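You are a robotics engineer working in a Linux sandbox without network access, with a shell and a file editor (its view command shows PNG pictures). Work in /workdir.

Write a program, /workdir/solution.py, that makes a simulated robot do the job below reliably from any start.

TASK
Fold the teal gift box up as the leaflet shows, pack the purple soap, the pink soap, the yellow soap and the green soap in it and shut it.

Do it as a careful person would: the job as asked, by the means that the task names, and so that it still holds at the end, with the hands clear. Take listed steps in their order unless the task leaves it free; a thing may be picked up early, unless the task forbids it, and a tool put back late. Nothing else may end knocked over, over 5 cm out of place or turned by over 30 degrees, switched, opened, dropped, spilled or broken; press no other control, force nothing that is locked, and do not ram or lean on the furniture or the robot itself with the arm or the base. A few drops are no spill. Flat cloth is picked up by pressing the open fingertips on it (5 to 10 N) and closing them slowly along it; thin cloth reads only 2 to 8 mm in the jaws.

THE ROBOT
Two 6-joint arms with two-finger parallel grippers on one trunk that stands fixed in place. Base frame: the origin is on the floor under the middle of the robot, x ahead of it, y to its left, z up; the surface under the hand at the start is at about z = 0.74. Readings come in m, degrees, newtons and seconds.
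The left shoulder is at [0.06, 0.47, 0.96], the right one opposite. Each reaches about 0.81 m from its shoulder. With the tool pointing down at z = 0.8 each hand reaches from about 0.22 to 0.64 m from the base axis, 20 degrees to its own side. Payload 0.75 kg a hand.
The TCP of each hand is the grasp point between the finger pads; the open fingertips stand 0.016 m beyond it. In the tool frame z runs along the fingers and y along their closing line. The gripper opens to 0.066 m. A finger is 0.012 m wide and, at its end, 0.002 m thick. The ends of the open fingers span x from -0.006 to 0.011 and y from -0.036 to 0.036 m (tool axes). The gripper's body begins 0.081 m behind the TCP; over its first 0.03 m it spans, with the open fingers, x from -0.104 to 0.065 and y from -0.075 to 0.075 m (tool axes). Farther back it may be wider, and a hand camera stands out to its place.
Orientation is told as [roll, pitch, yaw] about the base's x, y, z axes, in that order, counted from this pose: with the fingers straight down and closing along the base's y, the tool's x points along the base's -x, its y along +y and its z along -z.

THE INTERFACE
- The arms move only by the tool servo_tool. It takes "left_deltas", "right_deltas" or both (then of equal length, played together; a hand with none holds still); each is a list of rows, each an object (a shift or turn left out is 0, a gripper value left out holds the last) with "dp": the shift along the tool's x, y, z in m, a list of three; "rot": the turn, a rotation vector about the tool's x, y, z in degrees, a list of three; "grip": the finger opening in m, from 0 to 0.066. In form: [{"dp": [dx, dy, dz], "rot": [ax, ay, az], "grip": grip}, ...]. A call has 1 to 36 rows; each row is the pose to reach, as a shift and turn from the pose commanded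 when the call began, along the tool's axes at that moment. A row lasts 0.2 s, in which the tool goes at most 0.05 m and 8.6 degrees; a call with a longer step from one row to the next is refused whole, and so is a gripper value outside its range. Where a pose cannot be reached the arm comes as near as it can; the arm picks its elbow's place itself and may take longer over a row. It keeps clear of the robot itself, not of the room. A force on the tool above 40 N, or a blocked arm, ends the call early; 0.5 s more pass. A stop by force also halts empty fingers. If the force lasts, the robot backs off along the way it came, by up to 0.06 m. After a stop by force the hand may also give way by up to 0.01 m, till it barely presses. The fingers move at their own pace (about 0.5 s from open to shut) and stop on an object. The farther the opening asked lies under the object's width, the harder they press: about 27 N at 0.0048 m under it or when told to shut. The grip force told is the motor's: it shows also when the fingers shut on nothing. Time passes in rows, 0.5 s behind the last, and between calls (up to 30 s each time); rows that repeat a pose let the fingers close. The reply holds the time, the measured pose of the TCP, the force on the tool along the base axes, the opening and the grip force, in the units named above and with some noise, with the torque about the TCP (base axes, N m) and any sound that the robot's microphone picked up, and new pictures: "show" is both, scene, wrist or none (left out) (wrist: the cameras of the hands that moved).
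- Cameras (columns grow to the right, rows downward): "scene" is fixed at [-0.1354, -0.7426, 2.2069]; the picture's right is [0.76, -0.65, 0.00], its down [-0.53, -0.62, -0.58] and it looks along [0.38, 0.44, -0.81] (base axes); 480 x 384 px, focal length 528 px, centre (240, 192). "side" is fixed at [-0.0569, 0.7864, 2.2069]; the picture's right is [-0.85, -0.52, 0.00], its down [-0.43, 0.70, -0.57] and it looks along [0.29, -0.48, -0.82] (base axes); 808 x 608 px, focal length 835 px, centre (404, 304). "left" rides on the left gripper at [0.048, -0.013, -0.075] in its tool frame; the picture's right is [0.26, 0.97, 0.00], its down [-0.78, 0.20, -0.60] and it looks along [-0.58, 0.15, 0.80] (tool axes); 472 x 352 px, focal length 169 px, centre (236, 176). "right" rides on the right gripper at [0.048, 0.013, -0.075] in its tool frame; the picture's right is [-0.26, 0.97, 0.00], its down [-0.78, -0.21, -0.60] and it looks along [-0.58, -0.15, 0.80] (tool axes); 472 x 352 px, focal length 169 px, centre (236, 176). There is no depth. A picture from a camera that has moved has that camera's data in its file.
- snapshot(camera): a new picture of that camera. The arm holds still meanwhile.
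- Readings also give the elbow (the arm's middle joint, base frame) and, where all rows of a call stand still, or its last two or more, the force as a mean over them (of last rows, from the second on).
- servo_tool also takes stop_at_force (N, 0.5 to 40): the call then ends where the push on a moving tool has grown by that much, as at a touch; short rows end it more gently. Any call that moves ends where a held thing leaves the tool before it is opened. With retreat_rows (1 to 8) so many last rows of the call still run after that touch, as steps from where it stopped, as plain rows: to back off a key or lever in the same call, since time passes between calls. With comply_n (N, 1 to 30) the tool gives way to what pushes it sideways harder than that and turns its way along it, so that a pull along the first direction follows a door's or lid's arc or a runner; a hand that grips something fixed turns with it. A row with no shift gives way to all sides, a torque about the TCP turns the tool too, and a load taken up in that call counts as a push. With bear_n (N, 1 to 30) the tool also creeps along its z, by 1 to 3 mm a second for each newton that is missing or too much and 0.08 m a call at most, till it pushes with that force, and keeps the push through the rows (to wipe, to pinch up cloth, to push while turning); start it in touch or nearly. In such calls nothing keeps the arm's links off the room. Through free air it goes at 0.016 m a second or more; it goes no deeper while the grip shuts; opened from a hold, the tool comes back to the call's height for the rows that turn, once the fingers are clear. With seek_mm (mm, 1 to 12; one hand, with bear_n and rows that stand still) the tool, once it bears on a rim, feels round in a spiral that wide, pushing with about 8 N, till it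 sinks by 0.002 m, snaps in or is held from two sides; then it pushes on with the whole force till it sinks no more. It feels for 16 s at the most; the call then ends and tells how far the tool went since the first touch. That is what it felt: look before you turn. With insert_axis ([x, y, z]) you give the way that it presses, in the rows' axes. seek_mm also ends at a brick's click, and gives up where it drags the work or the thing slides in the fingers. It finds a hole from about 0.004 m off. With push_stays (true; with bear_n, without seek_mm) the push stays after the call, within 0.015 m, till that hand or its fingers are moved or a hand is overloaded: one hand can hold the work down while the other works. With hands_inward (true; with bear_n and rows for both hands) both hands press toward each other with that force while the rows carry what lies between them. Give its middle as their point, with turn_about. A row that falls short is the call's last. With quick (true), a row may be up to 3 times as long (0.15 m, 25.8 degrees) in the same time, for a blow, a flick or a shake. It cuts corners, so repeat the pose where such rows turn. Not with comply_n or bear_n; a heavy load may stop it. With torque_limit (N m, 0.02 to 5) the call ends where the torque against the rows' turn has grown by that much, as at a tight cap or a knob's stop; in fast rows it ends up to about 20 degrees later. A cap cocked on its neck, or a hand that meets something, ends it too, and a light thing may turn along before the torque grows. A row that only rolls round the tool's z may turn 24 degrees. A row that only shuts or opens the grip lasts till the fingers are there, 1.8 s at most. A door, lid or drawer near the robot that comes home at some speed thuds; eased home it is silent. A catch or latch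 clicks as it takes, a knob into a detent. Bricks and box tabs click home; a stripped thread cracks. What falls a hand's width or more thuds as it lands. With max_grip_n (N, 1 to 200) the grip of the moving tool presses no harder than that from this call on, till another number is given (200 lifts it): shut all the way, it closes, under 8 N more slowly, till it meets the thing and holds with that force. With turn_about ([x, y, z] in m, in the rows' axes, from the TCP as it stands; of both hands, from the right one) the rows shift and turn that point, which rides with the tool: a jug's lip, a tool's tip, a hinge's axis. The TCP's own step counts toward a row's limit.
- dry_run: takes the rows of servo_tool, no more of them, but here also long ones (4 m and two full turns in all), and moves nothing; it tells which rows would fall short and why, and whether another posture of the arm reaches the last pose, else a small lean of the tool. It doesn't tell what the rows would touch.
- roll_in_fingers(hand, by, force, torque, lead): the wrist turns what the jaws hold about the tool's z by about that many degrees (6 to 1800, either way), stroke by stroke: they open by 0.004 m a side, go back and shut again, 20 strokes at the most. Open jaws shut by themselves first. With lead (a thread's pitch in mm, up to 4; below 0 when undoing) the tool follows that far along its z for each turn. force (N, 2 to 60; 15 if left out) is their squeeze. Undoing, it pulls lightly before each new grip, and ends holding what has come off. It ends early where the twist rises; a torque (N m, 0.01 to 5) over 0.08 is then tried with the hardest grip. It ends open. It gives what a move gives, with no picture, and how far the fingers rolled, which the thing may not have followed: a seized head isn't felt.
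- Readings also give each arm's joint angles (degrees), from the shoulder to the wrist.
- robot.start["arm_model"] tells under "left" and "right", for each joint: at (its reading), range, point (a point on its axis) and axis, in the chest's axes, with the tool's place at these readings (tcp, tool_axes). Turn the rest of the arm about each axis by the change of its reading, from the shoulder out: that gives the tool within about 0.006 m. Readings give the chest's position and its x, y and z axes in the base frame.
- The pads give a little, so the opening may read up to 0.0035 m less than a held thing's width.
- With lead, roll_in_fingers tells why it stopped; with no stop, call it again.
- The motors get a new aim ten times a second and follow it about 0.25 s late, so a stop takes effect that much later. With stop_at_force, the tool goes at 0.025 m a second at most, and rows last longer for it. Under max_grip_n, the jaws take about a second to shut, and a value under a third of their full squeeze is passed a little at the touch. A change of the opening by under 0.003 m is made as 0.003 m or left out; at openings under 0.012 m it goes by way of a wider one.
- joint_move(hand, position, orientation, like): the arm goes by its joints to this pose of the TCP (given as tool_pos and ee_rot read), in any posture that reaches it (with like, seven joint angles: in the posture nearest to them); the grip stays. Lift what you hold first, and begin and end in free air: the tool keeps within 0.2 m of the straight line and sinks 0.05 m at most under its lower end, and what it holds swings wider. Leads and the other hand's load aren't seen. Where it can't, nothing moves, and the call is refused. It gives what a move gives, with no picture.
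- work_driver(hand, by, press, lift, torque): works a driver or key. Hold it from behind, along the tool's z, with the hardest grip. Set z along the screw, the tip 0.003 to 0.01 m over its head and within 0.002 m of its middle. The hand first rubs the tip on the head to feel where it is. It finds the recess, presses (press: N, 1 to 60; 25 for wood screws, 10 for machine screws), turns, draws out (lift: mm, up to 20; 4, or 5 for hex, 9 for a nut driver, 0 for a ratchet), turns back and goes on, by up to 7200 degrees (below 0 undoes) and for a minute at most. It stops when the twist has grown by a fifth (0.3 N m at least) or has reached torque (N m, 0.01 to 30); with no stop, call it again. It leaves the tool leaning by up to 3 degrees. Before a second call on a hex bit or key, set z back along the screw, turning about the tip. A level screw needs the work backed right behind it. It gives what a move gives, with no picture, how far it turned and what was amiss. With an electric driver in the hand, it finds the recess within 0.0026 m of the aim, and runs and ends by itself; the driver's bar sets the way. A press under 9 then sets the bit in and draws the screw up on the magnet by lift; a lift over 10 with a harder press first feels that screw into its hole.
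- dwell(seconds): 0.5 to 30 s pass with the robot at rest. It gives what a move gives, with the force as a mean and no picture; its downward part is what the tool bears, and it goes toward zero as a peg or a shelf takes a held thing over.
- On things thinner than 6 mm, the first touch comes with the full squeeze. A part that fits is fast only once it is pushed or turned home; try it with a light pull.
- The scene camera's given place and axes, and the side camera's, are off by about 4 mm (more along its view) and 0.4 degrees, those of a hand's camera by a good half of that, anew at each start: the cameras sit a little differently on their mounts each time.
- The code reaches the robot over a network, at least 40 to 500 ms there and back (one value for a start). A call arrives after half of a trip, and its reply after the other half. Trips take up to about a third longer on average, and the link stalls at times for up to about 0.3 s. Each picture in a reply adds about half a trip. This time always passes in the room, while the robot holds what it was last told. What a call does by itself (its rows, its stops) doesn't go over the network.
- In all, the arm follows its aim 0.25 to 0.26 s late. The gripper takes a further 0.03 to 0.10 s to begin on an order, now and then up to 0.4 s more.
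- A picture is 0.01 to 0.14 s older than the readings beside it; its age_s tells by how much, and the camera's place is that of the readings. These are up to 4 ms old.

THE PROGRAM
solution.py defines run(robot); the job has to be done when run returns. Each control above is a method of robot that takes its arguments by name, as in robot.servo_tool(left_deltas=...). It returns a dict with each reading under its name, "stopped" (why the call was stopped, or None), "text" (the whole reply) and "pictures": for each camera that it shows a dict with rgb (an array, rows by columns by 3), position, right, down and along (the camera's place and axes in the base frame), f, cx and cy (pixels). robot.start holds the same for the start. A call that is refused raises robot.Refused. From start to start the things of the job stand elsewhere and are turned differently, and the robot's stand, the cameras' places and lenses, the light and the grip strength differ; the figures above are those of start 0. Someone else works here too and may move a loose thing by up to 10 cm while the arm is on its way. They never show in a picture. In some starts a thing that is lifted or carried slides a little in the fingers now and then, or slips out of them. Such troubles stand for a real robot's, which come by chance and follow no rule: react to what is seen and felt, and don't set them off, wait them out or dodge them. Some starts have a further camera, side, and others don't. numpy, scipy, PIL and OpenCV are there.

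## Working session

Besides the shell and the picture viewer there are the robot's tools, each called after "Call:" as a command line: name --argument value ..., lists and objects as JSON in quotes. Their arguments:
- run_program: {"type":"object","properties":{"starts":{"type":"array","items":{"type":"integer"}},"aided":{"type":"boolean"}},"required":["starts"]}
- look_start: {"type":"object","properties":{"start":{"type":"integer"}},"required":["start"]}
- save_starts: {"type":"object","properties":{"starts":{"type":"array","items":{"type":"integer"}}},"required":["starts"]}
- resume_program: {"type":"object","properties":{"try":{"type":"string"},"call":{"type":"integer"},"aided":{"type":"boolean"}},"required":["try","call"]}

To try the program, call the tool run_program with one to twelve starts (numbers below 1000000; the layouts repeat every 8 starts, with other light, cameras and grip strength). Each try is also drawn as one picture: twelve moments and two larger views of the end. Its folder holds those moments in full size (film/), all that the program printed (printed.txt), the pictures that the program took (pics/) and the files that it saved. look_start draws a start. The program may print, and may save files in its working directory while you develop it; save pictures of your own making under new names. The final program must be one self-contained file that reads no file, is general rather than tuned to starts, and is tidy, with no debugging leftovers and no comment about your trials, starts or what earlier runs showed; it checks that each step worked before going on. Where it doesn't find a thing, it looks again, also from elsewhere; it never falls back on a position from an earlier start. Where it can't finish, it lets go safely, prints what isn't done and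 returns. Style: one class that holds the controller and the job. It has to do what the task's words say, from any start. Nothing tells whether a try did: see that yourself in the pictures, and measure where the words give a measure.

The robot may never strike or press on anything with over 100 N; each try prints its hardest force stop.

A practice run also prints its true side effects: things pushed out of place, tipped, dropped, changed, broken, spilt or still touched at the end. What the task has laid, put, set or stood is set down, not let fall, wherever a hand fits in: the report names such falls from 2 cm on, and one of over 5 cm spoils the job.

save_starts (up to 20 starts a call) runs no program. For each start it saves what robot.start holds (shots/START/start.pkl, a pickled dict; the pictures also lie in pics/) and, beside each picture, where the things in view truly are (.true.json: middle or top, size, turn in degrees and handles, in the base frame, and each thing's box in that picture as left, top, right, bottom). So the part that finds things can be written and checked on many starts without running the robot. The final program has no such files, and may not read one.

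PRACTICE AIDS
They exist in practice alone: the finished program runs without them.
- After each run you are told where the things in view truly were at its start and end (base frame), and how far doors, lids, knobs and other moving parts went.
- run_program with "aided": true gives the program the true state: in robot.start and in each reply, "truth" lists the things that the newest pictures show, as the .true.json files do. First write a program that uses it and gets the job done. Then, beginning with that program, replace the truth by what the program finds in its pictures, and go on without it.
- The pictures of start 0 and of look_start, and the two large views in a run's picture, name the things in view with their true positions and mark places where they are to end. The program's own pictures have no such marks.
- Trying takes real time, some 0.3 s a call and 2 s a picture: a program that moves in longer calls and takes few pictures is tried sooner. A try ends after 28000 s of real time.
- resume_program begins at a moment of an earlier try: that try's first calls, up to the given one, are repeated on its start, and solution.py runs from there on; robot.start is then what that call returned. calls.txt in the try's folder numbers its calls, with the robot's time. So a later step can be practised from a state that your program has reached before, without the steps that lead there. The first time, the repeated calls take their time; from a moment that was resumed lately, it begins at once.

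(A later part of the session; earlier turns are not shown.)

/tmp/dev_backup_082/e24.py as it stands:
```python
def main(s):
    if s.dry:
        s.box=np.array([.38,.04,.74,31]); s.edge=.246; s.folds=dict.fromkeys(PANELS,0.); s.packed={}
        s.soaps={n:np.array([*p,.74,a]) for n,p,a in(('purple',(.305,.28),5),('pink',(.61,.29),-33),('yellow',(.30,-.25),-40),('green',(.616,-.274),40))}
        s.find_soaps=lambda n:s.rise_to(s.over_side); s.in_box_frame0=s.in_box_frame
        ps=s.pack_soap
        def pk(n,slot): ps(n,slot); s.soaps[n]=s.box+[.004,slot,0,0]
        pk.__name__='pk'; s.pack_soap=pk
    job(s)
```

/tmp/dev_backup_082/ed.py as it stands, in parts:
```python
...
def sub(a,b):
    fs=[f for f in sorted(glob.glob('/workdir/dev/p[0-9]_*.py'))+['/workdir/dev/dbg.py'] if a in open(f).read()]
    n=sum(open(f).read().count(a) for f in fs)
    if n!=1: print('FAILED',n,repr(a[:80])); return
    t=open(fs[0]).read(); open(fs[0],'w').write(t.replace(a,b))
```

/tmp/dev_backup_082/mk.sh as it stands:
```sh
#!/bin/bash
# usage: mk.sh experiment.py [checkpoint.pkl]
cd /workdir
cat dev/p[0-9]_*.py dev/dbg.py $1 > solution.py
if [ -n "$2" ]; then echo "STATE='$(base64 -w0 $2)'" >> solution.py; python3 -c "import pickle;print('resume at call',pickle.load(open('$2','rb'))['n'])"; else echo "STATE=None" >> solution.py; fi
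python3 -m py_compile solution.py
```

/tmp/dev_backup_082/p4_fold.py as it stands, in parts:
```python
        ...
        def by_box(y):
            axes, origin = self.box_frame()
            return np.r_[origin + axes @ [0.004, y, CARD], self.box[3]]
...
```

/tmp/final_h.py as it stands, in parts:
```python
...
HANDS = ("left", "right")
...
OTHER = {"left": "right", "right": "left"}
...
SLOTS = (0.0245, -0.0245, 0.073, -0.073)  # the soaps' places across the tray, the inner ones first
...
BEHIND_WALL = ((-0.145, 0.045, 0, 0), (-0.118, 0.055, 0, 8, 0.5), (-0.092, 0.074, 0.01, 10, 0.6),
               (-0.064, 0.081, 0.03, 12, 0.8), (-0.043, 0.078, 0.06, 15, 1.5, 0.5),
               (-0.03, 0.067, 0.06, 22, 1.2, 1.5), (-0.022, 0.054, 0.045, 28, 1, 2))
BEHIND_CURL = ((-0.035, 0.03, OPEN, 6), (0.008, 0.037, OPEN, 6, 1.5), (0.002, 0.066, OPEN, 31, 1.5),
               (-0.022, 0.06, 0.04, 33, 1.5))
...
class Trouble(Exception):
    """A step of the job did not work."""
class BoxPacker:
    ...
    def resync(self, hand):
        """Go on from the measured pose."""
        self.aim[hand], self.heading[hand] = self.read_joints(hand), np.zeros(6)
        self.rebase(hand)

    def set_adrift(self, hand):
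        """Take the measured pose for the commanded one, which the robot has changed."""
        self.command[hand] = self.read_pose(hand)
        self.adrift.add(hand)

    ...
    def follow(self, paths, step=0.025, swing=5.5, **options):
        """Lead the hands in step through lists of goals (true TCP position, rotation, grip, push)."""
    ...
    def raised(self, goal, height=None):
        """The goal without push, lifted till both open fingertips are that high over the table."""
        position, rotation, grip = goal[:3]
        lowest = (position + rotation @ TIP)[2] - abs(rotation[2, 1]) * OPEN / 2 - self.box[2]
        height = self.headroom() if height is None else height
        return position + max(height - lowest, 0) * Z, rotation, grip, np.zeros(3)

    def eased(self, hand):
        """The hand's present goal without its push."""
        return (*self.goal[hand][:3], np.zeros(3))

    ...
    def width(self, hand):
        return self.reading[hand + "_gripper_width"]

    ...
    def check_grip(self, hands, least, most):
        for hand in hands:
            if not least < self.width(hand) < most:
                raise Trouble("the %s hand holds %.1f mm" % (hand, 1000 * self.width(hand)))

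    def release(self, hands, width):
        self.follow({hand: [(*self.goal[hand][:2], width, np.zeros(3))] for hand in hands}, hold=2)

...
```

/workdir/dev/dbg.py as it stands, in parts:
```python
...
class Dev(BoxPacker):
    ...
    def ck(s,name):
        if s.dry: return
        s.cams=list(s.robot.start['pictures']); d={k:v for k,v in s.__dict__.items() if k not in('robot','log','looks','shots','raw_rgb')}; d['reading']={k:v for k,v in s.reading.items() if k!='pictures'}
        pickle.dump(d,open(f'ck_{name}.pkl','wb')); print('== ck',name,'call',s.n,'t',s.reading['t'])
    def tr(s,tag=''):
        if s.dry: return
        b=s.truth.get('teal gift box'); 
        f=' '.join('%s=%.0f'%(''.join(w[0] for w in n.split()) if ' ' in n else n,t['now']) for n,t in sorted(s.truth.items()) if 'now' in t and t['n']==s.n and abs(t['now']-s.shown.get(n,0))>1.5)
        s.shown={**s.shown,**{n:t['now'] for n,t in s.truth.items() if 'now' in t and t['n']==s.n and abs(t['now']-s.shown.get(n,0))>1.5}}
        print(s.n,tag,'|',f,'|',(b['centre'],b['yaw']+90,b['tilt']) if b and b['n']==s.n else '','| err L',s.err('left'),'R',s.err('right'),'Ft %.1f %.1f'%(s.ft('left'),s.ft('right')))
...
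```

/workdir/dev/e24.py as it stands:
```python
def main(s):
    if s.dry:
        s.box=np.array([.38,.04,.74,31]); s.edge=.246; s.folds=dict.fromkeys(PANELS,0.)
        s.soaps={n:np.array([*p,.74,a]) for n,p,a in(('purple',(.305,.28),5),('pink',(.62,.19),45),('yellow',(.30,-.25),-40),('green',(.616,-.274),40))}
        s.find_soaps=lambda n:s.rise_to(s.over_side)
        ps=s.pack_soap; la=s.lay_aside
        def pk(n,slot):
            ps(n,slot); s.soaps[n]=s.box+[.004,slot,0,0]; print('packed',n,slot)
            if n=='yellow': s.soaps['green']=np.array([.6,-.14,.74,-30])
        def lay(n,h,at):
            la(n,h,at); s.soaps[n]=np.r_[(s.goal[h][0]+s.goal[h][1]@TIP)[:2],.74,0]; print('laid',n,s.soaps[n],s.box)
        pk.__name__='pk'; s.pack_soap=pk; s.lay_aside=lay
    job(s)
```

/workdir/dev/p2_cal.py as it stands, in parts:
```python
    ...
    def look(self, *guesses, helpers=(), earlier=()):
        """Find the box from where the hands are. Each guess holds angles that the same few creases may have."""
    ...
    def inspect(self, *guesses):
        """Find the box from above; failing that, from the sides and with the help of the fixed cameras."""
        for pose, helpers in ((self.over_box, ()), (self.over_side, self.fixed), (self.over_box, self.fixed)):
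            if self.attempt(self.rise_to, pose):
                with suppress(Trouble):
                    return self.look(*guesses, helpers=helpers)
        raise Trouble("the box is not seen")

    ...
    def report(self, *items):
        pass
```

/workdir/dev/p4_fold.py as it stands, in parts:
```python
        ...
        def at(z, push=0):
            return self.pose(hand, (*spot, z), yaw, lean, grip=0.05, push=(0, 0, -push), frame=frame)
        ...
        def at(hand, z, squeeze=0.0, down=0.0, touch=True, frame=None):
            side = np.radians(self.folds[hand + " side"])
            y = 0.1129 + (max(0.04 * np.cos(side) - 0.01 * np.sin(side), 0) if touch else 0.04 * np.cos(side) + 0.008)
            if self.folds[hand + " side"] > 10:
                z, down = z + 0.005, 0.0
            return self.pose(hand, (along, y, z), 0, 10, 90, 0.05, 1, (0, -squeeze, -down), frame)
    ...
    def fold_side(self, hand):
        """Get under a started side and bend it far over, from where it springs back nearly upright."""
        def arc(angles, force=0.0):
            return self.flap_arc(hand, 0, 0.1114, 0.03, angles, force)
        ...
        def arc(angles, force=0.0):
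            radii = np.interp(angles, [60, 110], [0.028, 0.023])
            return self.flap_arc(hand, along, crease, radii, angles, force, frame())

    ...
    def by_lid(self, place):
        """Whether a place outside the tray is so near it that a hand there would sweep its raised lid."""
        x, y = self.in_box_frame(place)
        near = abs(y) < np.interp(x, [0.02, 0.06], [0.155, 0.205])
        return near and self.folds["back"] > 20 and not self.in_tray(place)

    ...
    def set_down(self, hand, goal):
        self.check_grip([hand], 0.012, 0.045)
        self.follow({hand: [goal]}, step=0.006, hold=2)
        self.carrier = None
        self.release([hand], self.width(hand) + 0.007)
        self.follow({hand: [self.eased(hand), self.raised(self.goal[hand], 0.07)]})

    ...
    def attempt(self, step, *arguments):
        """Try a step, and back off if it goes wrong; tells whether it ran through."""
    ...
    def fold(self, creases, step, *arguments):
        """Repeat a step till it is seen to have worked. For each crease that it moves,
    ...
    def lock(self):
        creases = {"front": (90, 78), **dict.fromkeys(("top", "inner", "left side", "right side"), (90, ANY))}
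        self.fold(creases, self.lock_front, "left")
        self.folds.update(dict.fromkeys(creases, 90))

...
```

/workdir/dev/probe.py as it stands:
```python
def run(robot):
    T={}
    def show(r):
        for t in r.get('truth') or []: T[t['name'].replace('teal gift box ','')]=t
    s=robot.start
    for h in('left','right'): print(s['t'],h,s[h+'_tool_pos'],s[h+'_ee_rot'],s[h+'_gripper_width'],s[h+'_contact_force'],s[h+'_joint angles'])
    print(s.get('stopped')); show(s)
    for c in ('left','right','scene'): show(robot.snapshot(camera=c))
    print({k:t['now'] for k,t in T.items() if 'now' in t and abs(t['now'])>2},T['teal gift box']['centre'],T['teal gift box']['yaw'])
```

```bash
cd /workdir; cat dev/sec.py | head -40; grep -n -i "left the tool" runs/105_start*/calls.txt | head -5 | cut -c1-250; grep -n "" runs/108_start123460/out.txt | sed -n 20,110p | cut -c1-170
```

```text
# side section (box x-z plane) of card and hands at logged calls: sec.py run n1,n2,.. [y0 y1]
import sys,glob,pickle
src=''.join(open(f).read() for f in sorted(glob.glob('/workdir/dev/p[0-9]_*.py')))+open('/workdir/dev/dbg.py').read(); exec(src); exec(open('/workdir/dev/geo.py').read())
from PIL import Image,ImageDraw
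def load(run):
    d=pickle.load(open(glob.glob('/workdir/runs/%s*/log.pkl'%run)[0],'rb')); s=Dev.__new__(Dev); s.__dict__.update(d); s.truth={}; s.n=0; return s
def at(s,n):
    s.truth={}
    for l in s.log:
        if l['n']>n: break
        s.n=l['n']; s.note(l['r']); last=l
        if 'left_tool_pos' in l['r']: s.reading=l['r']
    s.offset=last.get('offset',s.offset)
    s.folds={**last['folds'],**{k:t['now'] for k,t in s.truth.items() if 'now' in t and k in PANELS}}
    for k,t in s.truth.items():
        if 'now' in t and k not in PANELS: pass
    s.box=s.tbox()+(s.tdelta if s.tdelta is not None else 0)
if __name__=='__main__':
    s=load(sys.argv[1]); ns=[int(a) for a in sys.argv[2].split(',')]; ax=int(sys.argv[3]) if len(sys.argv)>3 else 0
    c0=float(sys.argv[4]) if len(sys.argv)>4 else 0; K=int(sys.argv[5]) if len(sys.argv)>5 else 2400
    W=Image.new('RGB',(500*min(3,len(ns)),420*((len(ns)+2)//3)),'white'); D=ImageDraw.Draw(W)
    for i,n in enumerate(ns):
        at(s,n); A,o=s.box_frame(); ox,oy=500*(i%3)+250,420*(i//3)+400
        def px(P): return [(ox+(p[ax]-c0)*K,oy-p[2]*K) for p in P]
        for h,col in zip(HANDS,('red','blue')):
            F,B,_=hand_pts(s,h,s.read_joints(h)+s.offset[h],s.reading[h+'_gripper_width'])
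            for x,y in px((np.vstack([F,B])-o)@A):
                if abs(x-ox)<248 and oy-400<y: D.point((x,y),col)
        for k,(R,t) in panel_poses(s.folds).items():
            P=np.c_[np.array(PANELS[k][3]),np.full(len(PANELS[k][3]),CARD/2)]@R.T+t; q=[(min(max(x,ox-249),ox+249),max(y,oy-400)) for x,y in px(P)]; D.line(q+q[:1],'teal',1)
        D.text((ox-240,oy-395),str(n),'black')
    W.save('/tmp/v.png')
20:  > 53 every row is in reach
21:56 ins:fold a0.99 mv [4 3 0] err [-0.4  2.8 -0.2] ls=17~1(17.3) lfe=10~8(11.2)
22:56 purple 0.25 [0.441  0.315  0.7395 0.    ] 
23:56 green 0.04 [ 0.6    -0.271   0.7395 36.75  ] 
24:  > 57 every row is in reach
25:60 app:start_side a0.99 mv [-2  0  0] err [-2.3  2.9 -0.4] 
26:  > 61 every row is in reach
27:  > 65 every row is in reach
28:67 side started | lfe=11 ls=17 rfe=14 rs=40 | ([0.294, 0.008, 0.741], 0.0, 0) | err L [1 1 0] R [ 0 -6 -4] Ft -0.3 -0.9
29:  > 68 every row is in reach
30:  > 70 every row is in reach
31:73 ins:fold a0.99 mv [ 2 -2  0] err [-1.1  2.2  0. ] rs=20~1(19.2) rfe=3~3(1.3)
32:73 purple 0.27 [  0.438    0.3358   0.7397 -69.    ] err [  5  20 -76]
33:73 green 0.03 [ 0.6    -0.271   0.7395 36.75  ] 
34:76 app:fold_side a0.99 mv [0 0 0] err [-1.1  2.4 -0.1] 
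35:81 steer | front=-2 ls=107 rfe=1 rs=19 | ([0.295, 0.009, 0.741], 0.0, 0) | err L [0 2 1] R [-1  2  3] Ft -1.7 0.4
36:82 steer | front=-4 ls=115 | ([0.295, 0.009, 0.741], 0.0, 0) | err L [-2  3  1] R [-1  2  3] Ft -1.6 0.4
37:83 steer | lfe=8 ls=123 | ([0.295, 0.009, 0.741], 0.0, 0) | err L [-3  1  1] R [-1  2  3] Ft -1.2 0.3
38:84 steer | ls=126 | ([0.295, 0.009, 0.741], 0.0, 0) | err L [-2  1  0] R [-1  2  3] Ft -0.9 0.3
39:85 side over | lfe=6 ls=128 | ([0.295, 0.009, 0.741], 0.0, 0) | err L [-2  0  0] R [-1  2  3] Ft -0.7 0.3
40:89 ins:fold a0.98 mv [0 3 0] err [-2.7  3.4 -0.6] ls=73~4(75.6)
41:89 purple 0.26 [  0.4343   0.345    0.7396 -68.25  ] err [  2  29 -75]
42:89 green 0.00 [ 0.6    -0.271   0.7395 36.75  ] 
43:92 app:fold_side a0.99 mv [1 0 0] err [-1.4  2.8 -0.2] 
44:97 steer | front=-2 lfe=8 ls=76 rs=111 | ([0.296, 0.009, 0.741], 0.0, 0) | err L [0 1 1] R [-2  0  1] Ft -0.3 -1.0
45:98 steer | rs=121 | ([0.296, 0.009, 0.741], 0.0, 0) | err L [0 1 1] R [-1  0  0] Ft -0.3 -1.0
46:99 steer | rs=129 | ([0.296, 0.009, 0.741], 0.0, 0) | err L [0 1 1] R [-1  0  0] Ft -0.3 -0.9
47:100 steer |  | ([0.296, 0.009, 0.741], 0.0, 0) | err L [0 1 1] R [-1  0  0] Ft -0.3 -0.7
48:101 side over | rs=132 | ([0.296, 0.009, 0.741], 0.0, 0) | err L [1 1 1] R [-1  1 -1] Ft -0.4 -0.6
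49:105 ins:fold a0.98 mv [-1 -1  0] err [-3.2  3.3 -0.2] rs=79~3(78.2)
50:105 purple 0.28 [  0.432    0.3377   0.7396 -68.25  ] err [ -1  22 -75]
51:105 green 0.01 [ 0.6    -0.271   0.7395 36.75  ] 
52:== ck 2 call 105 t 226.7
53:108 app:shift_box a0.99 mv [ 1 -2  0] err [-1.9  1.7  0.1] 
54:115 ins:shift_box a0.98 mv [0 3 0] err [-1.4  2.2 -0.2] 
55:118 app:fold_ears a0.98 mv [ 0 -1  0] err [-1.1  0.9  0.1] 
56:  > 119 every row is in reach
57:124 ear over | front=0 lfe=144 ls=92 rbe=144 rs=88 | ([0.336, 0.008, 0.746], 1.0, 1) | err L [ 1 -1  2] R [2 3 6] Ft 0.1 0.2
58:129 ins:fold a0.99 mv [-2  1 -2] err [-0.6  2.1 -0. ] lfe=85~10(85.5) rbe=85~1(85.6)
59:129 purple 0.28 [ 0.4405  0.3328  0.7396 59.25  ] err [ 8 17 52]
60:129 green 0.03 [ 0.6    -0.271   0.7395 36.75  ] 
61:  > 130 every row is in reach
62:133 app:fold_ears a0.98 mv [ 0 -4  0] err [-0.2 -1.7  0.4] 
63:  > 134 every row is in reach
64:  > 136 every row is in reach
65:  > 138 every row is in reach
66:  > 140 every row is in reach
67:142 ear over | lbe=144 lfe=85 ls=89 rbe=86 rfe=142 rs=91 | ([0.335, 0.006, 0.745], -1.0, 1) | err L [ 4 -1  5] R [-1  3  2] Ft -0.4 0.9
68:147 ins:fold a0.98 mv [-1  1  1] err [-0.7  1.9  0. ] lbe=85~1(85.5) rfe=85~10(84.2)
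69:147 purple 0.23 [ 0.4405  0.3328  0.7396 59.25  ] 
70:147 green 0.11 [ 0.6    -0.271   0.7395 36.75  ] 
71:== ck 3 call 147 t 319.3
72:  > 148 every row is in reach
73:151 app:raise_front a0.98 mv [ 0 -1  0] err [-0.7  1.1 -0. ] 
74:  > 152 every row is in reach
75:  > 157 every row is in reach
76:  > 159 every row is in reach
77:161 front up | front=91 lbe=86 lfe=94 ls=76 rfe=94 rs=78 top=3 | ([0.338, 0.005, 0.741], 0.0, 0) | err L [ 0  4 -3] R [4 0 2] Ft 0.7 -0.3
78:  > 162 every row is in reach
79:167 ins:fold a0.98 mv [ 5  2 -1] err [-1.2  1.8  0.1] front=44~1(41.1)
80:167 purple 0.27 [ 0.435   0.3245  0.7395 60.    ] err [ 2  8 53]
81:167 green 0.04 [ 0.6    -0.271   0.7395 36.75  ] 
82:== ck 4 call 167 t 374.1
83:170 app:shift_box a0.96 mv [ 2 -1  0] err [0.7 1.2 0.3] 
84:177 ins:shift_box a0.98 mv [-3  1  0] err [-2.1  0.9  0. ] 
85:180 app:roll_front a0.98 mv [1 0 0] err [-0.8  0.9  0.2] 
86:187 roll | inner=41 lfe=99 ls=77 rfe=109 rs=83 top=36 | ([0.395, 0.009, 0.741], -1.0, 0) | err L [ 0 -2  3] R [3 1 2] Ft 1.2 0.3
87:188 roll | inner=65 lfe=97 rfe=104 top=31 | ([0.395, 0.009, 0.741], -1.0, 0) | err L [ 1 -3  6] R [3 1 2] Ft 1.4 0.3
88:189 roll | inner=89 lfe=93 ls=80 rfe=96 top=25 | ([0.395, 0.009, 0.741], -1.0, 0) | err L [ 5 -4  7] R [3 1 2] Ft 0.9 -0.0
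89:190 roll | front=89 inner=104 lfe=89 ls=82 rfe=89 top=27 | ([0.394, 0.009, 0.741], -1.0, 0) | err L [ 7 -4  8] R [3 1 2] Ft 0.5 0.0
90:191 roll | inner=112 ls=84 rs=87 top=33 | ([0.395, 0.009, 0.741], -1.0, 0) | err L [ 7 -4  9] R [3 1 2] Ft 0.5 0.0
91:192 roll | inner=117 rs=88 top=39 | ([0.395, 0.009, 0.741], -1.0, 0) | err L [ 8 -4  9] R [3 2 2] Ft 0.2 0.1
92:193 squeezed | front=91 inner=123 ls=87 top=52 | ([0.394, 0.009, 0.741], -1.0, 0) | err L [ 4 -4  7] R [3 2 2] Ft 0.5 0.1
93:199 app:press_top a0.95 mv [ 3  0 -1] err [-1.5 -1.9  0.6] 
94:201 press 10.0 [1.5, 0.4, 23.2] [-0.0504  0.0701  0.0472]
95:  > 202 heard: click, click
96:202 press 17.523682848998057 [-5.1, -4.6, 27.7] [-0.05    0.0701  0.0462]
97:203 press 21.346560934167584 [-10.1, -8.4, 31.3] [-0.05    0.07    0.0461]
98:204 pressed | inner=98 ls=89 top=82 | ([0.394, 0.011, 0.742], 0.0, 0) | err L [ 3 -2  3] R [1 0 4] Ft 0.6 0.5
99:205 dragged | inner=95 top=85 | ([0.394, 0.011, 0.742], 0.0, 0) | err L [ 2 -2  3] R [1 0 4] Ft -0.3 0.5
100:206 dragged | inner=91 top=90 | ([0.394, 0.011, 0.742], 0.0, 0) | err L [ 2  1 -3] R [1 0 3] Ft -0.3 0.6
101:207 dragged | inner=89 top=92 | ([0.393, 0.011, 0.742], 0.0, 0) | err L [ 2  3 -7] R [1 0 3] Ft -0.5 0.6
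102:209 released | inner=87 top=94 | ([0.393, 0.012, 0.742], 0.0, 0) | err L [-2  4 -9] R [1 0 3] Ft -0.2 0.6
103:212 app:press_top a0.91 mv [-1  5  0] err [-1.3  1.8 -0.6] 
104:214 press 10.0 [-8.1, 7.9, 22.7] [-0.0524  0.0729  0.0434]
105:215 press 16.045510426937078 [-6.2, 6.8, 29.0] [-0.0522  0.0729  0.0434]
106:216 press 18.548017616749302 [-7.6, 7.3, 31.3] [-0.0521  0.0728  0.0433]
107:217 pressed |  | ([0.393, 0.012, 0.741], 0.0, 0) | err L [0 3 1] R [2 0 2] Ft 0.2 0.6
108:220 ins:fold a0.97 mv [-2 -1  0] err [-3.   1.3 -0.2] front=90~1(89.3) top=114~6(92.6) inner=76~6(86.4) ls=90~2(89.7) rs=91~2(89.7)
109:220 purple 0.30 [  0.435    0.3375   0.7394 -72.    ] err [  2  21 -79]
110:220 green 0.07 [ 0.6    -0.271   0.7395 36.75  ] 
```

```bash
cd /workdir; sed -n 184,203p runs/105_start123460/calls.txt | cut -c1-160; cat runs/105_start123460/printed.txt | cut -c1-200; cat runs/105_start311113/printed.txt | cut -c1-200; cat dev/ed.py
```

```text
184 405.0 s servo_tool
185 407.0 s servo_tool
186 410.1 s servo_tool
187 417.9 s servo_tool
188 419.4 s servo_tool
189 421.0 s servo_tool
190 422.6 s servo_tool
191 423.9 s servo_tool
192 425.1 s servo_tool
193 426.9 s servo_tool
194 428.6 s servo_tool
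195 434.2 s servo_tool
196 434.3 s snapshot
197 434.5 s snapshot
198 440.9 s servo_tool
199 441.1 s snapshot
200 441.2 s snapshot
201 448.8 s servo_tool
202 454.4 s servo_tool
203 454.5 s snapshot
lock front: the arm was stopped in row 5 (left hand): the force on the tool passed its limit at 40 N (the readings are from after the stop); the commanded pose is now the measured one
lock front: the left hand holds 4.8 mm
lock front: the left hand holds 3.4 mm
lock front: the left hand holds 5.1 mm
Giving up: the front does not stay folded. Not done: roll the inner wall over, fold the lid's flaps, fold the back wall up, pack the soaps, shut the lid.
pack soap: the left hand holds 0.0 mm
Giving up: the pink soap is not in the box. Not done: pack the soaps, shut the lid.
import glob
def sub(a,b):
    fs=[f for f in sorted(glob.glob('/workdir/dev/p[0-9]_*.py'))+['/workdir/dev/dbg.py'] if a in open(f).read()]
    n=sum(open(f).read().count(a) for f in fs)
    if n!=1: print('FAILED',n,repr(a[:80])); return
    t=open(fs[0]).read(); open(fs[0],'w').write(t.replace(a,b))
```

```bash
cd /workdir/dev; python3 - <<'EOF'
from ed import sub
# left side is over-folded less
sub('''    def fold_side(self, hand):
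        """Get under a started side and bend it far over, from where it springs back nearly upright."""''',
'''    def fold_side(self, hand, angle):
        """Get under a started side and bend it over to that angle, from where it springs back nearly upright."""''')
sub('arc((112, 122, 128, 130), 2.5)','arc(angle - np.array([18, 8, 2, 0]), 2.5)')
sub('''        for hand in HANDS:
            self.fold({hand + " side": (76, 64)}, self.fold_side, hand)''',
'''        for hand in HANDS:
            self.fold({hand + " side": (76, 64)}, self.fold_side, hand, SIDE_BEND[hand])''')
sub('''ANY = -90 ''','''SIDE_BEND = {"left": 124, "right": 130}  # the left side is to lean out more: its ear props the front wall's ridge
ANY = -90 ''')
# entry for a partly curled wall
sub('''        other = OTHER[hand]
        curled = self.folds["top"] + self.folds["inner"] > 45
        entry = BEHIND_CURL if curled else BEHIND_WALL
''','''
        def on_wall(x, z, *rest):
            """The more the wall is curled already, the nearer its end is to its foot."""
            part = min(0.0815 * np.cos(np.radians(curl / 2)) / np.hypot(x + 0.0592, z), 1)
            return (x + 0.0592) * part - 0.0592, z * part, *rest
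        other, curl = OTHER[hand], self.folds["top"] + self.folds["inner"]
        curled = curl > 80
        entry = BEHIND_CURL if curled else [BEHIND_WALL[0], *(on_wall(*goal) for goal in BEHIND_WALL[1:])]
''')
# soaps
sub('''    def set_down(self, hand, goal):
        self.check_grip([hand], 0.012, 0.045)
        self.follow({hand: [goal]}, step=0.006, hold=2)
        self.carrier = None
        self.release([hand], self.width(hand) + 0.007)
        self.follow({hand: [self.eased(hand), self.raised(self.goal[hand], 0.07)]})
''','''    def set_down(self, hand, goal):
        self.check_grip([hand], 0.012, 0.045)
        held = self.width(hand)
        self.follow({hand: [goal]}, step=0.006, hold=2)
        lost, self.carrier = self.width(hand) < held - 0.008, None
        self.release([hand], max(self.width(hand), held) + 0.007)
        self.follow({hand: [self.eased(hand), self.raised(self.goal[hand], 0.07)]})
        if lost:
            raise Trouble("the soap left the fingers on its way down")
''')
sub('''        self.follow({hand: [at(by_box(slot), 0.048)]}, step=0.015)
        self.set_down(hand, at(by_box(slot), -0.001))
        self.report("packed")
''','''        for height in (0.048, 0.06):  # a soap that hangs low catches on the wall and pushes the box
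            self.follow({hand: [self.raised(self.goal[hand], 0.01 + height), at(by_box(slot), height)]},
                        step=0.015, hold=2)
            self.check_grip([hand], 0.012, 0.045)
            last = self.box
            self.look()
            if np.all(np.abs(self.box - last) < [0.008, 0.008, 1, 4]):
                self.set_down(hand, at(by_box(slot), -0.001))
                self.report("packed")
                return
        raise Trouble("the soap does not get over the wall")
''')
sub('''            if not self.by_lid(self.soaps[name]):
                slot = max((slot for slot in SLOTS if slot not in filled), key=lambda y: y * self.soaps[name][1] > 0)
                laid[name] = laid.get(name, 0) + 1 if self.attempt(self.pack_soap, name, slot) else 0
                self.inspect()
            if not laid.get(name) and self.by_lid(self.soaps[name]):
''','''            slot = max((slot for slot in SLOTS if slot not in filled), key=lambda y: y * self.soaps[name][1] > 0)
            packed = not self.by_lid(self.soaps[name]) and self.attempt(self.pack_soap, name, slot)
            laid[name] = laid.get(name, 0) + 1 if packed else 0
            self.inspect()
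            if not packed and self.by_lid(self.soaps[name]):
''')
EOF
cd ..; cat > dev/relock.py <<'EOF'
def main(s):
    for h in HANDS: s.set_adrift(h); s.grip[h]=s.width(h); s.resync(h)
    s.box[0]=s.edge+.143
    names=("front","top","inner","left side","right side")
    before={n:s.folds[n] for n in names}; wanted=dict.fromkeys(names,90); half={n:(before[n]+90)/2 for n in names}
    s.inspect(before,half,wanted); s.tr('state')
    s.lock(); s.tr('end'); s.ck('5')
EOF
dev/mk.sh dev/e24.py runs/004_start5/ck_cal.pkl; python3 dev/dry.py 2>&1 | tail -20 | cut -c1-160; dev/mk.sh dev/relock.py runs/108_start123460/ck_4.pkl
```

```text
resume at call 8
  !! call 176 get_under fold_flap {'right j6': 15}
  !! call 189 both rise_to {'right finger/lid': 9}
  !! call 196 get_under fold_flap {'left j6': 15}
  !! call 209 both rise_to {'left finger/lid': 10}
  !! call 229 both rise_to {'left finger/lid': 8}
  !! call 246 both rise_to {'left finger/top': 8}
  !! call 251 take_tray move_tray {'left body/left wing': 1}
  !! call 260 take_soap pack_soap {'left j6': 19}
packed purple 0.0245
packed pink 0.073
packed yellow -0.0245
  !! call 318 lay_aside lay {'right j6': 21}
  !! call 319 set_down lay_aside {'right j6': 19}
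laid green [ 0.556 -0.22   0.74   0.   ] [0.351 0.095 0.74  0.   ]
packed green -0.073
  !! call 359 shut_lid attempt {'right body/tuck': 9}
  !! call 360 steer shut_lid {'right body/tuck': 2}
  !! call 361 steer shut_lid {'right body/lid': 1}
  !! call 380 both rise_to {'right finger/lid': 7}
dry: calls 382 time 1120
resume at call 167
```

Call:
resume_program --try "105_start123460" --call 197 --aided true

```text
start 123460: the program ran to its end; ended at 719 s after 127 calls; force stops 5, the hardest at 40 N; side effects: none; picture: runs/111_start123460/film.png
truly, at the start (base frame, m): teal gift box middle [0.387, 0.028, 0.741], turned -59.0 degrees; purple soap middle [0.434, 0.323, 0.749], turned -83.0 degrees; teal gift box inside top [0.388, 0.029, 0.743], turned -59.0 degrees; pink soap middle [0.551, 0.316, 0.749], turned -103.0 degrees; yellow soap middle [0.508, -0.168, 0.749], turned -112.0 degrees; green soap middle [0.603, -0.264, 0.749], turned -54.0 degrees; teal gift box left side middle [0.318, 0.141, 0.741], turned to 0.0 degrees (shut 90.0, open 0.0); teal gift box inner wall middle [0.278, -0.038, 0.741], turned to -0.0 degrees (shut 90.0, open 0.0); teal gift box wall top middle [0.298, -0.026, 0.741], turned to -0.0 degrees (shut 90.0, open 0.0); teal gift box left back ear middle [0.385, 0.182, 0.741], turned to 0.0 degrees (shut 90.0, open 0.0); teal gift box front wall middle [0.319, -0.014, 0.741], turned to -0.0 degrees (shut 90.0, open 0.0); teal gift box left front ear middle [0.249, 0.098, 0.741], turned to -0.0 degrees (shut 90.0, open 0.0); teal gift box right front ear middle [0.386, -0.127, 0.741], turned to 0.0 degrees (shut 90.0, open 0.0); teal gift box left lid wing middle [0.457, 0.214, 0.741], turned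 to 0.0 degrees (shut 90.0, open 0.0); teal gift box back wall middle [0.455, 0.07, 0.741], turned to -0.0 degrees (shut 90.0, open 0.0); teal gift box right side middle [0.456, -0.085, 0.741], turned to 0.0 degrees (shut 90.0, open 0.0)
truly, at the end (base frame, m): teal gift box middle [0.404, 0.006, 0.742], turned -91.0 degrees; purple soap middle [0.434, 0.323, 0.749], turned -83.0 degrees; teal gift box inside top [0.405, 0.006, 0.743], turned -91.0 degrees; pink soap middle [0.551, 0.316, 0.749], turned -103.0 degrees; yellow soap middle [0.502, -0.24, 0.749], turned -89.0 degrees; green soap middle [0.603, -0.264, 0.749], turned -54.0 degrees; teal gift box right side middle [0.401, -0.111, 0.762], turned to 76.6 degrees (shut 90.0, open 0.0); teal gift box left side middle [0.406, 0.122, 0.761], turned to 74.7 degrees (shut 90.0, open 0.0); teal gift box left front ear middle [0.347, 0.099, 0.768], turned to 84.0 degrees (shut 90.0, open 0.0); teal gift box right front ear middle [0.343, -0.085, 0.767], turned to 84.3 degrees (shut 90.0, open 0.0); teal gift box right back ear middle [0.459, -0.089, 0.767], turned to 84.7 degrees (shut 90.0, open 0.0); teal gift box left back ear middle [0.463, 0.099, 0.767], turned to 85.0 degrees (shut 90.0, open 0.0); teal gift box inner wall middle [0.331, 0.007, 0.798], turned to 34.3 degrees (shut 90.0, open 0.0); teal gift box wall top middle [0.32, 0.007, 0.778], turned to 34.2 degrees (shut 90.0, open 0.0); teal gift box front wall middle [0.332, 0.007, 0.758], turned to 53.8 degrees (shut 90.0, open 0.0); teal gift box right lid wing middle [0.558, -0.12, 0.742], turned to 0.6 degrees (shut 90.0, open 0.0)
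truly, parts that move: teal gift box left side turns from 90 (shut) to 0 (open) degrees: 0 at the start, 0 to 83.8 on the way, 74.7 at the end; teal gift box inner wall turns from 90 (shut) to 0 (open) degrees: -0 at the start, -0 to 73.4 on the way, 34.3 at the end; teal gift box wall top turns from 90 (shut) to 0 (open) degrees: -0 at the start, -0 to 62.8 on the way, 34.2 at the end; teal gift box left back ear turns from 90 (shut) to 0 (open) degrees: 0 at the start, 0 to 85.4 on the way, 85 at the end; teal gift box front wall turns from 90 (shut) to 0 (open) degrees: -0 at the start, -0 to 93.2 on the way, 53.8 at the end; teal gift box left front ear turns from 90 (shut) to 0 (open) degrees: -0 at the start, -0 to 112.9 on the way, 84 at the end; teal gift box right front ear turns from 90 (shut) to 0 (open) degrees: 0 at the start, 0 to 121.4 on the way, 84.3 at the end; teal gift box left lid wing turns from 90 (shut) to 0 (open) degrees: 0 at the start, 0 to 0.3 on the way, 0.3 at the end
lock front: the arm was stopped in row 5 (left hand): the force on the tool passed its limit at 40 N (the readings are from after the stop); the comma
lock front: the arm was stopped in row 4 (left hand): the force on the tool passed its limit at 40 N (the readings are from after the stop); the comma
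lock front: the arm was stopped in row 3 (left hand): the force on the tool passed its limit at 40 N (the readings are from after the stop); the comma
lock front: the arm was stopped in row 5 (left hand): the force on the tool passed its limit at 40 N (the readings are from after the stop); the comma
Trouble the front does not stay folded
SUMMARY done 3 calls 294 back=-0 front=54 inner=34 lbe=85 lfe=84 ls=75 lw=0 lid=0 rbe=85 rfe=84 rs=77 rw=1 top=34 tuck=0
```

```bash
cd /workdir; cut -c1-190 runs/111_start123460/out.txt | grep -v "every row\|purple\|green\|pink\|yellow"
```

```text
170 ins:main a0.96 mv [35  9 -8] err [-0.9  0.6  0.1] front=55~1(53.5) top=41~3(34.2) inner=2~3(10.6) ls=78~3(74.7) rs=78~3(76.6)
170 state | front=54 inner=11 lfe=84 rfe=84 top=34 | ([0.427, 0.016, 0.742], -9.0, 0) | err L [-1  1  3] R [ 0 -2  0] Ft -0.2 0.0
173 app:shift_box a0.97 mv [ 2 -1  0] err [ 1.2 -0.4  0.3] 
180 ins:shift_box a0.97 mv [-3  0 -1] err [-1.   0.8 -0.1] 
183 app:roll_front a0.99 mv [1 0 0] err [-0.3  0.6  0.2] 
190 roll | front=91 inner=21 lfe=110 ls=80 rfe=99 rs=83 top=59 | ([0.39, 0.008, 0.741], 0.0, 0) | err L [0 0 2] R [3 2 6] Ft 1.0 0.4
191 roll | front=93 inner=31 lfe=113 ls=83 rfe=118 | ([0.391, 0.007, 0.741], 0.0, 0) | err L [ 3 -2  7] R [3 1 5] Ft 1.2 0.2
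  > 192 stopped in row 5 (left hand): the force on the tool passed its limit at 40 N (the readings are from after the stop); the commanded pose is now the measured one
lock front: the arm was stopped in row 5 (left hand): the force on the tool passed its limit at 40 N (the readings are from after the stop); the commanded pose is now the measured one
199 ins:fold a0.96 mv [13  2 -3] err [-1.   0.4 -0.3] front=56~1(53.5) top=47~4(33.9) inner=-1~4(14.3) ls=78~3(74.7) rs=80~3(76.6)
202 loo:attempt a0.96 mv [2 0 0] err [ 1.3  0.6 -0.2] front=51~1(53.5) top=45~2(33.9) inner=6~2(14.3) ls=73~1(74.7) rs=77~1(76.6)
206 app:shift_box a0.96 mv [-1  0  1] err [0.4 0.4 0.4] 
213 ins:shift_box a0.96 mv [-1  3 -1] err [-0.9  2.  -0.2] 
216 app:roll_front a0.99 mv [ 0 -1  1] err [-1.3  0.7  0.4] 
223 roll | inner=28 lfe=108 ls=79 rfe=102 top=53 | ([0.391, 0.006, 0.741], 0.0, 0) | err L [ 0  2 -1] R [ 0 -1  2] Ft 0.8 0.3
224 roll | inner=36 lfe=112 ls=82 rfe=117 | ([0.391, 0.006, 0.741], 0.0, 0) | err L [2 1 5] R [ 1 -1  2] Ft 0.8 0.3
225 roll | inner=41 | ([0.394, 0.005, 0.741], 0.0, 0) | err L [ 8  0 15] R [ 2 -2  2] Ft -0.0 -0.3
  > 226 stopped in row 4 (left hand): the force on the tool passed its limit at 40 N (the readings are from after the stop); the commanded pose is now the measured one
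lock front: the arm was stopped in row 4 (left hand): the force on the tool passed its limit at 40 N (the readings are from after the stop); the commanded pose is now the measured one
233 ins:fold a0.97 mv [14  0 -3] err [-0.4  2.2 -0.1] front=56~1(53.6) top=47~2(34.0) inner=5~2(24.2) ls=73~3(74.7) rs=82~3(76.6)
236 loo:attempt a0.97 mv [ 1 -1  0] err [ 0.3  0.9 -0. ] front=52~1(53.6) top=44~2(34.0) inner=1~2(24.2) ls=74~1(74.7) rs=76~1(76.6)
240 app:roll_front a0.98 mv [0 0 0] err [ 0.3  1.  -0.1] 
247 roll | front=91 lfe=106 ls=78 rfe=97 top=43 | ([0.405, 0.006, 0.741], -2.0, 0) | err L [1 1 1] R [2 0 1] Ft 0.4 0.2
248 roll | inner=46 lfe=109 ls=82 rfe=112 top=49 | ([0.405, 0.005, 0.741], -3.0, 0) | err L [3 0 5] R [2 0 1] Ft 0.7 0.1
249 roll | inner=56 top=45 | ([0.405, 0.005, 0.741], -3.0, 0) | err L [ 5  0 14] R [ 2 -1  0] Ft 0.3 -0.3
  > 250 stopped in row 3 (left hand): the force on the tool passed its limit at 40 N (the readings are from after the stop); the commanded pose is now the measured one
lock front: the arm was stopped in row 3 (left hand): the force on the tool passed its limit at 40 N (the readings are from after the stop); the commanded pose is now the measured one
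257 ins:fold a0.98 mv [15 -3 -3] err [ 1.8  0.2 -0.1] front=46~1(53.6) top=57~2(34.2) inner=90~8(34.3) ls=83~3(74.7) rs=84~3(76.6)
260 loo:attempt a0.98 mv [-1  0  0] err [ 1.3  0.4 -0. ] front=48~1(53.6) top=65~1(34.2) inner=2~4(34.3) ls=73~1(74.7) rs=77~1(76.6)
264 app:shift_box a0.96 mv [-1  0  0] err [ 0.8 -0.1  0.2] 
271 ins:shift_box a0.98 mv [0 1 0] err [-0.2  0.9 -0.2] 
274 app:roll_front a0.99 mv [ 1 -1  0] err [0.6 0.2 0.1] 
281 roll | inner=47 lfe=107 ls=78 rfe=100 top=40 | ([0.392, 0.006, 0.741], 1.0, 0) | err L [0 2 0] R [1 0 4] Ft 0.5 0.4
282 roll | front=93 inner=56 lfe=110 ls=80 rfe=120 top=38 | ([0.392, 0.005, 0.741], 1.0, 0) | err L [2 0 6] R [1 0 4] Ft 0.8 0.3
  > 283 stopped in row 5 (left hand): the force on the tool passed its limit at 40 N (the readings are from after the stop); the commanded pose is now the measured one
lock front: the arm was stopped in row 5 (left hand): the force on the tool passed its limit at 40 N (the readings are from after the stop); the commanded pose is now the measured one
290 ins:fold a0.97 mv [12  0 -2] err [ 0.2  0.5 -0.1] front=49~1(53.8) top=65~3(34.2) inner=3~4(34.3) ls=78~3(74.7) rs=81~3(76.6)
293 loo:attempt a0.98 mv [1 0 0] err [1.1 0.8 0.1] front=48~1(53.8) top=67~2(34.2) inner=0~3(34.3) ls=74~1(74.7) rs=76~1(76.6)
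Trouble the front does not stay folded
SUMMARY done 3 calls 294 back=-0 front=54 inner=34 lbe=85 lfe=84 ls=75 lw=0 lid=0 rbe=85 rfe=84 rs=77 rw=1 top=34 tuck=0
```

```bash
cd /workdir; cat runs/109_start123460/printed.txt runs/110_start123460/printed.txt | cut -c1-400; sed -n 172,187p runs/105_start123460/calls.txt | tr '\n' ';'; cp dev/probe.py solution.py
```

```text
417.9 left [0.3514, 0.0746, 0.7979] [27.4, -17.0, -86.8] 0.0445 [-3.9, 3.9, 10.0] [60.6, 29.7, 0.0, 108.4, -51.0, 22.7, 22.4]
417.9 right [0.417, -0.0971, 0.7651] [4.8, 8.9, 3.5] 0.002 [-1.2, -1.7, 21.2] [42.6, 49.6, 0.0, 69.7, 10.4, 64.9, 34.7]
None
{'right side': 88.0, 'right back ear': 84.9, 'wall top': 59.5, 'left front ear': 108.2, 'inner wall': 13.0, 'front wall': 91.6, 'right front ear': 109.8, 'left side': 79.3, 'left back ear': 85.4} [0.393, 0.011, 0.741] -91.0
421.0 left [0.352, 0.0714, 0.7945] [16.0, -17.3, -85.8] 0.0445 [-12.3, 14.4, 18.9] [56.1, 30.4, 0.0, 104.2, -14.3, 23.4, -15.2]
421.0 right [0.4187, -0.1009, 0.7654] [10.9, 8.1, 3.8] 0.002 [7.7, 6.1, 9.7] [40.6, 46.8, 0.0, 75.9, 16.0, 58.2, 29.0]
None
{'right side': 82.2, 'right back ear': 84.8, 'left front ear': 112.4, 'wall top': 60.9, 'inner wall': 25.4, 'front wall': 92.9, 'right front ear': 117.6, 'left side': 82.7, 'left back ear': 85.4} [0.394, 0.01, 0.741] -91.0
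172 381.5 s servo_tool;173 384.1 s servo_tool;174 386.6 s servo_tool;175 388.4 s servo_tool;176 393.7 s servo_tool;177 393.8 s snapshot;178 394.0 s snapshot;179 399.6 s servo_tool;180 399.7 s snapshot;181 399.9 s snapshot;182 402.1 s servo_tool;183 403.2 s servo_tool;184 405.0 s servo_tool;185 407.0 s servo_tool;186 410.1 s servo_tool;187 417.9 s servo_tool;
```

Call:
resume_program --try "105_start123460" --call 186 --aided true

```text
start 123460: the program ran to its end; ended at 411 s after 3 calls; force stops 0; side effects: gift right side is still touched; picture: runs/112_start123460/film.png
truly, at the start (base frame, m): teal gift box middle [0.387, 0.028, 0.741], turned -59.0 degrees; purple soap middle [0.434, 0.323, 0.749], turned -83.0 degrees; teal gift box inside top [0.388, 0.029, 0.743], turned -59.0 degrees; pink soap middle [0.551, 0.316, 0.749], turned -103.0 degrees; yellow soap middle [0.508, -0.168, 0.749], turned -112.0 degrees; green soap middle [0.603, -0.264, 0.749], turned -54.0 degrees; teal gift box left side middle [0.318, 0.141, 0.741], turned to 0.0 degrees (shut 90.0, open 0.0); teal gift box inner wall middle [0.278, -0.038, 0.741], turned to -0.0 degrees (shut 90.0, open 0.0); teal gift box wall top middle [0.298, -0.026, 0.741], turned to -0.0 degrees (shut 90.0, open 0.0); teal gift box left back ear middle [0.385, 0.182, 0.741], turned to 0.0 degrees (shut 90.0, open 0.0); teal gift box front wall middle [0.319, -0.014, 0.741], turned to -0.0 degrees (shut 90.0, open 0.0); teal gift box left front ear middle [0.249, 0.098, 0.741], turned to -0.0 degrees (shut 90.0, open 0.0); teal gift box right front ear middle [0.386, -0.127, 0.741], turned to 0.0 degrees (shut 90.0, open 0.0); teal gift box left lid wing middle [0.457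, 0.214, 0.741], turned to 0.0 degrees (shut 90.0, open 0.0); teal gift box back wall middle [0.455, 0.07, 0.741], turned to -0.0 degrees (shut 90.0, open 0.0); teal gift box right side middle [0.456, -0.085, 0.741], turned to 0.0 degrees (shut 90.0, open 0.0)
truly, at the end (base frame, m): teal gift box middle [0.389, 0.01, 0.741], turned -89.0 degrees; purple soap middle [0.434, 0.323, 0.749], turned -83.0 degrees; teal gift box inside top [0.39, 0.011, 0.743], turned -89.0 degrees; pink soap middle [0.551, 0.316, 0.749], turned -103.0 degrees; yellow soap middle [0.502, -0.24, 0.749], turned -89.0 degrees; green soap middle [0.603, -0.264, 0.749], turned -54.0 degrees; teal gift box right side middle [0.391, -0.102, 0.762], turned to 88.2 degrees (shut 90.0, open 0.0); teal gift box right back ear middle [0.448, -0.077, 0.763], turned to 84.9 degrees (shut 90.0, open 0.0); teal gift box inner wall middle [0.279, 0.008, 0.787], turned to 0.2 degrees (shut 90.0, open 0.0); teal gift box wall top middle [0.296, 0.009, 0.771], turned to 0.5 degrees (shut 90.0, open 0.0); teal gift box right front ear middle [0.332, -0.077, 0.763], turned to 84.3 degrees (shut 90.0, open 0.0); teal gift box left front ear middle [0.328, 0.102, 0.768], turned to 84.0 degrees (shut 90.0, open 0.0); teal gift box front wall middle [0.314, 0.009, 0.755], turned to 42.1 degrees (shut 90.0, open 0.0); teal gift box back wall middle [0.468, 0.012, 0.741], turned to 0.0 degrees (shut 90.0, open 0.0); teal gift box right lid wing middle [0.547, -0.108, 0.742], turned to 0.6 degrees (shut 90.0, open 0.0); teal gift box left side middle [0.386, 0.127, 0.761], turned to 74.5 degrees (shut 90.0, open 0.0)
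truly, parts that move: teal gift box left side turns from 90 (shut) to 0 (open) degrees: 0 at the start, 0 to 126.1 on the way, 74.5 at the end; teal gift box inner wall turns from 90 (shut) to 0 (open) degrees: -0 at the start, -0 to 0.2 on the way, 0.2 at the end; teal gift box wall top turns from 90 (shut) to 0 (open) degrees: -0 at the start, -0 to 2.6 on the way, 0.5 at the end; teal gift box left back ear turns from 90 (shut) to 0 (open) degrees: 0 at the start, 0 to 144.6 on the way, 85.5 at the end; teal gift box front wall turns from 90 (shut) to 0 (open) degrees: -0 at the start, -2.1 to 92.2 on the way, 42.1 at the end; teal gift box left front ear turns from 90 (shut) to 0 (open) degrees: -0 at the start, -0 to 141.9 on the way, 84 at the end; teal gift box right front ear turns from 90 (shut) to 0 (open) degrees: 0 at the start, 0 to 142.3 on the way, 84.3 at the end; teal gift box left lid wing turns from 90 (shut) to 0 (open) degrees: 0 at the start, 0 to 0.3 on the way, 0.3 at the end
410.1 left [0.2447, 0.0679, 0.8022] [-4.1, -16.7, -83.3] 0.0 [1.3, -1.0, 5.8] [60.8, 25.3, 0.0, 109.9, 19.0, 32.4, -38.2]
410.1 right [0.4156, -0.0966, 0.7652] [4.9, 8.9, 4.3] 0.002 [-8.3, -8.3, 21.8] [42.8, 49.6, 0.0, 69.9, 10.4, 65.0, 34.1]
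None
{'right side': 88.2, 'right back ear': 84.9, 'right front ear': 84.3, 'left front ear': 84.0, 'front wall': 42.1, 'left side': 74.5} [0.389, 0.01, 0.741] -89.0
```

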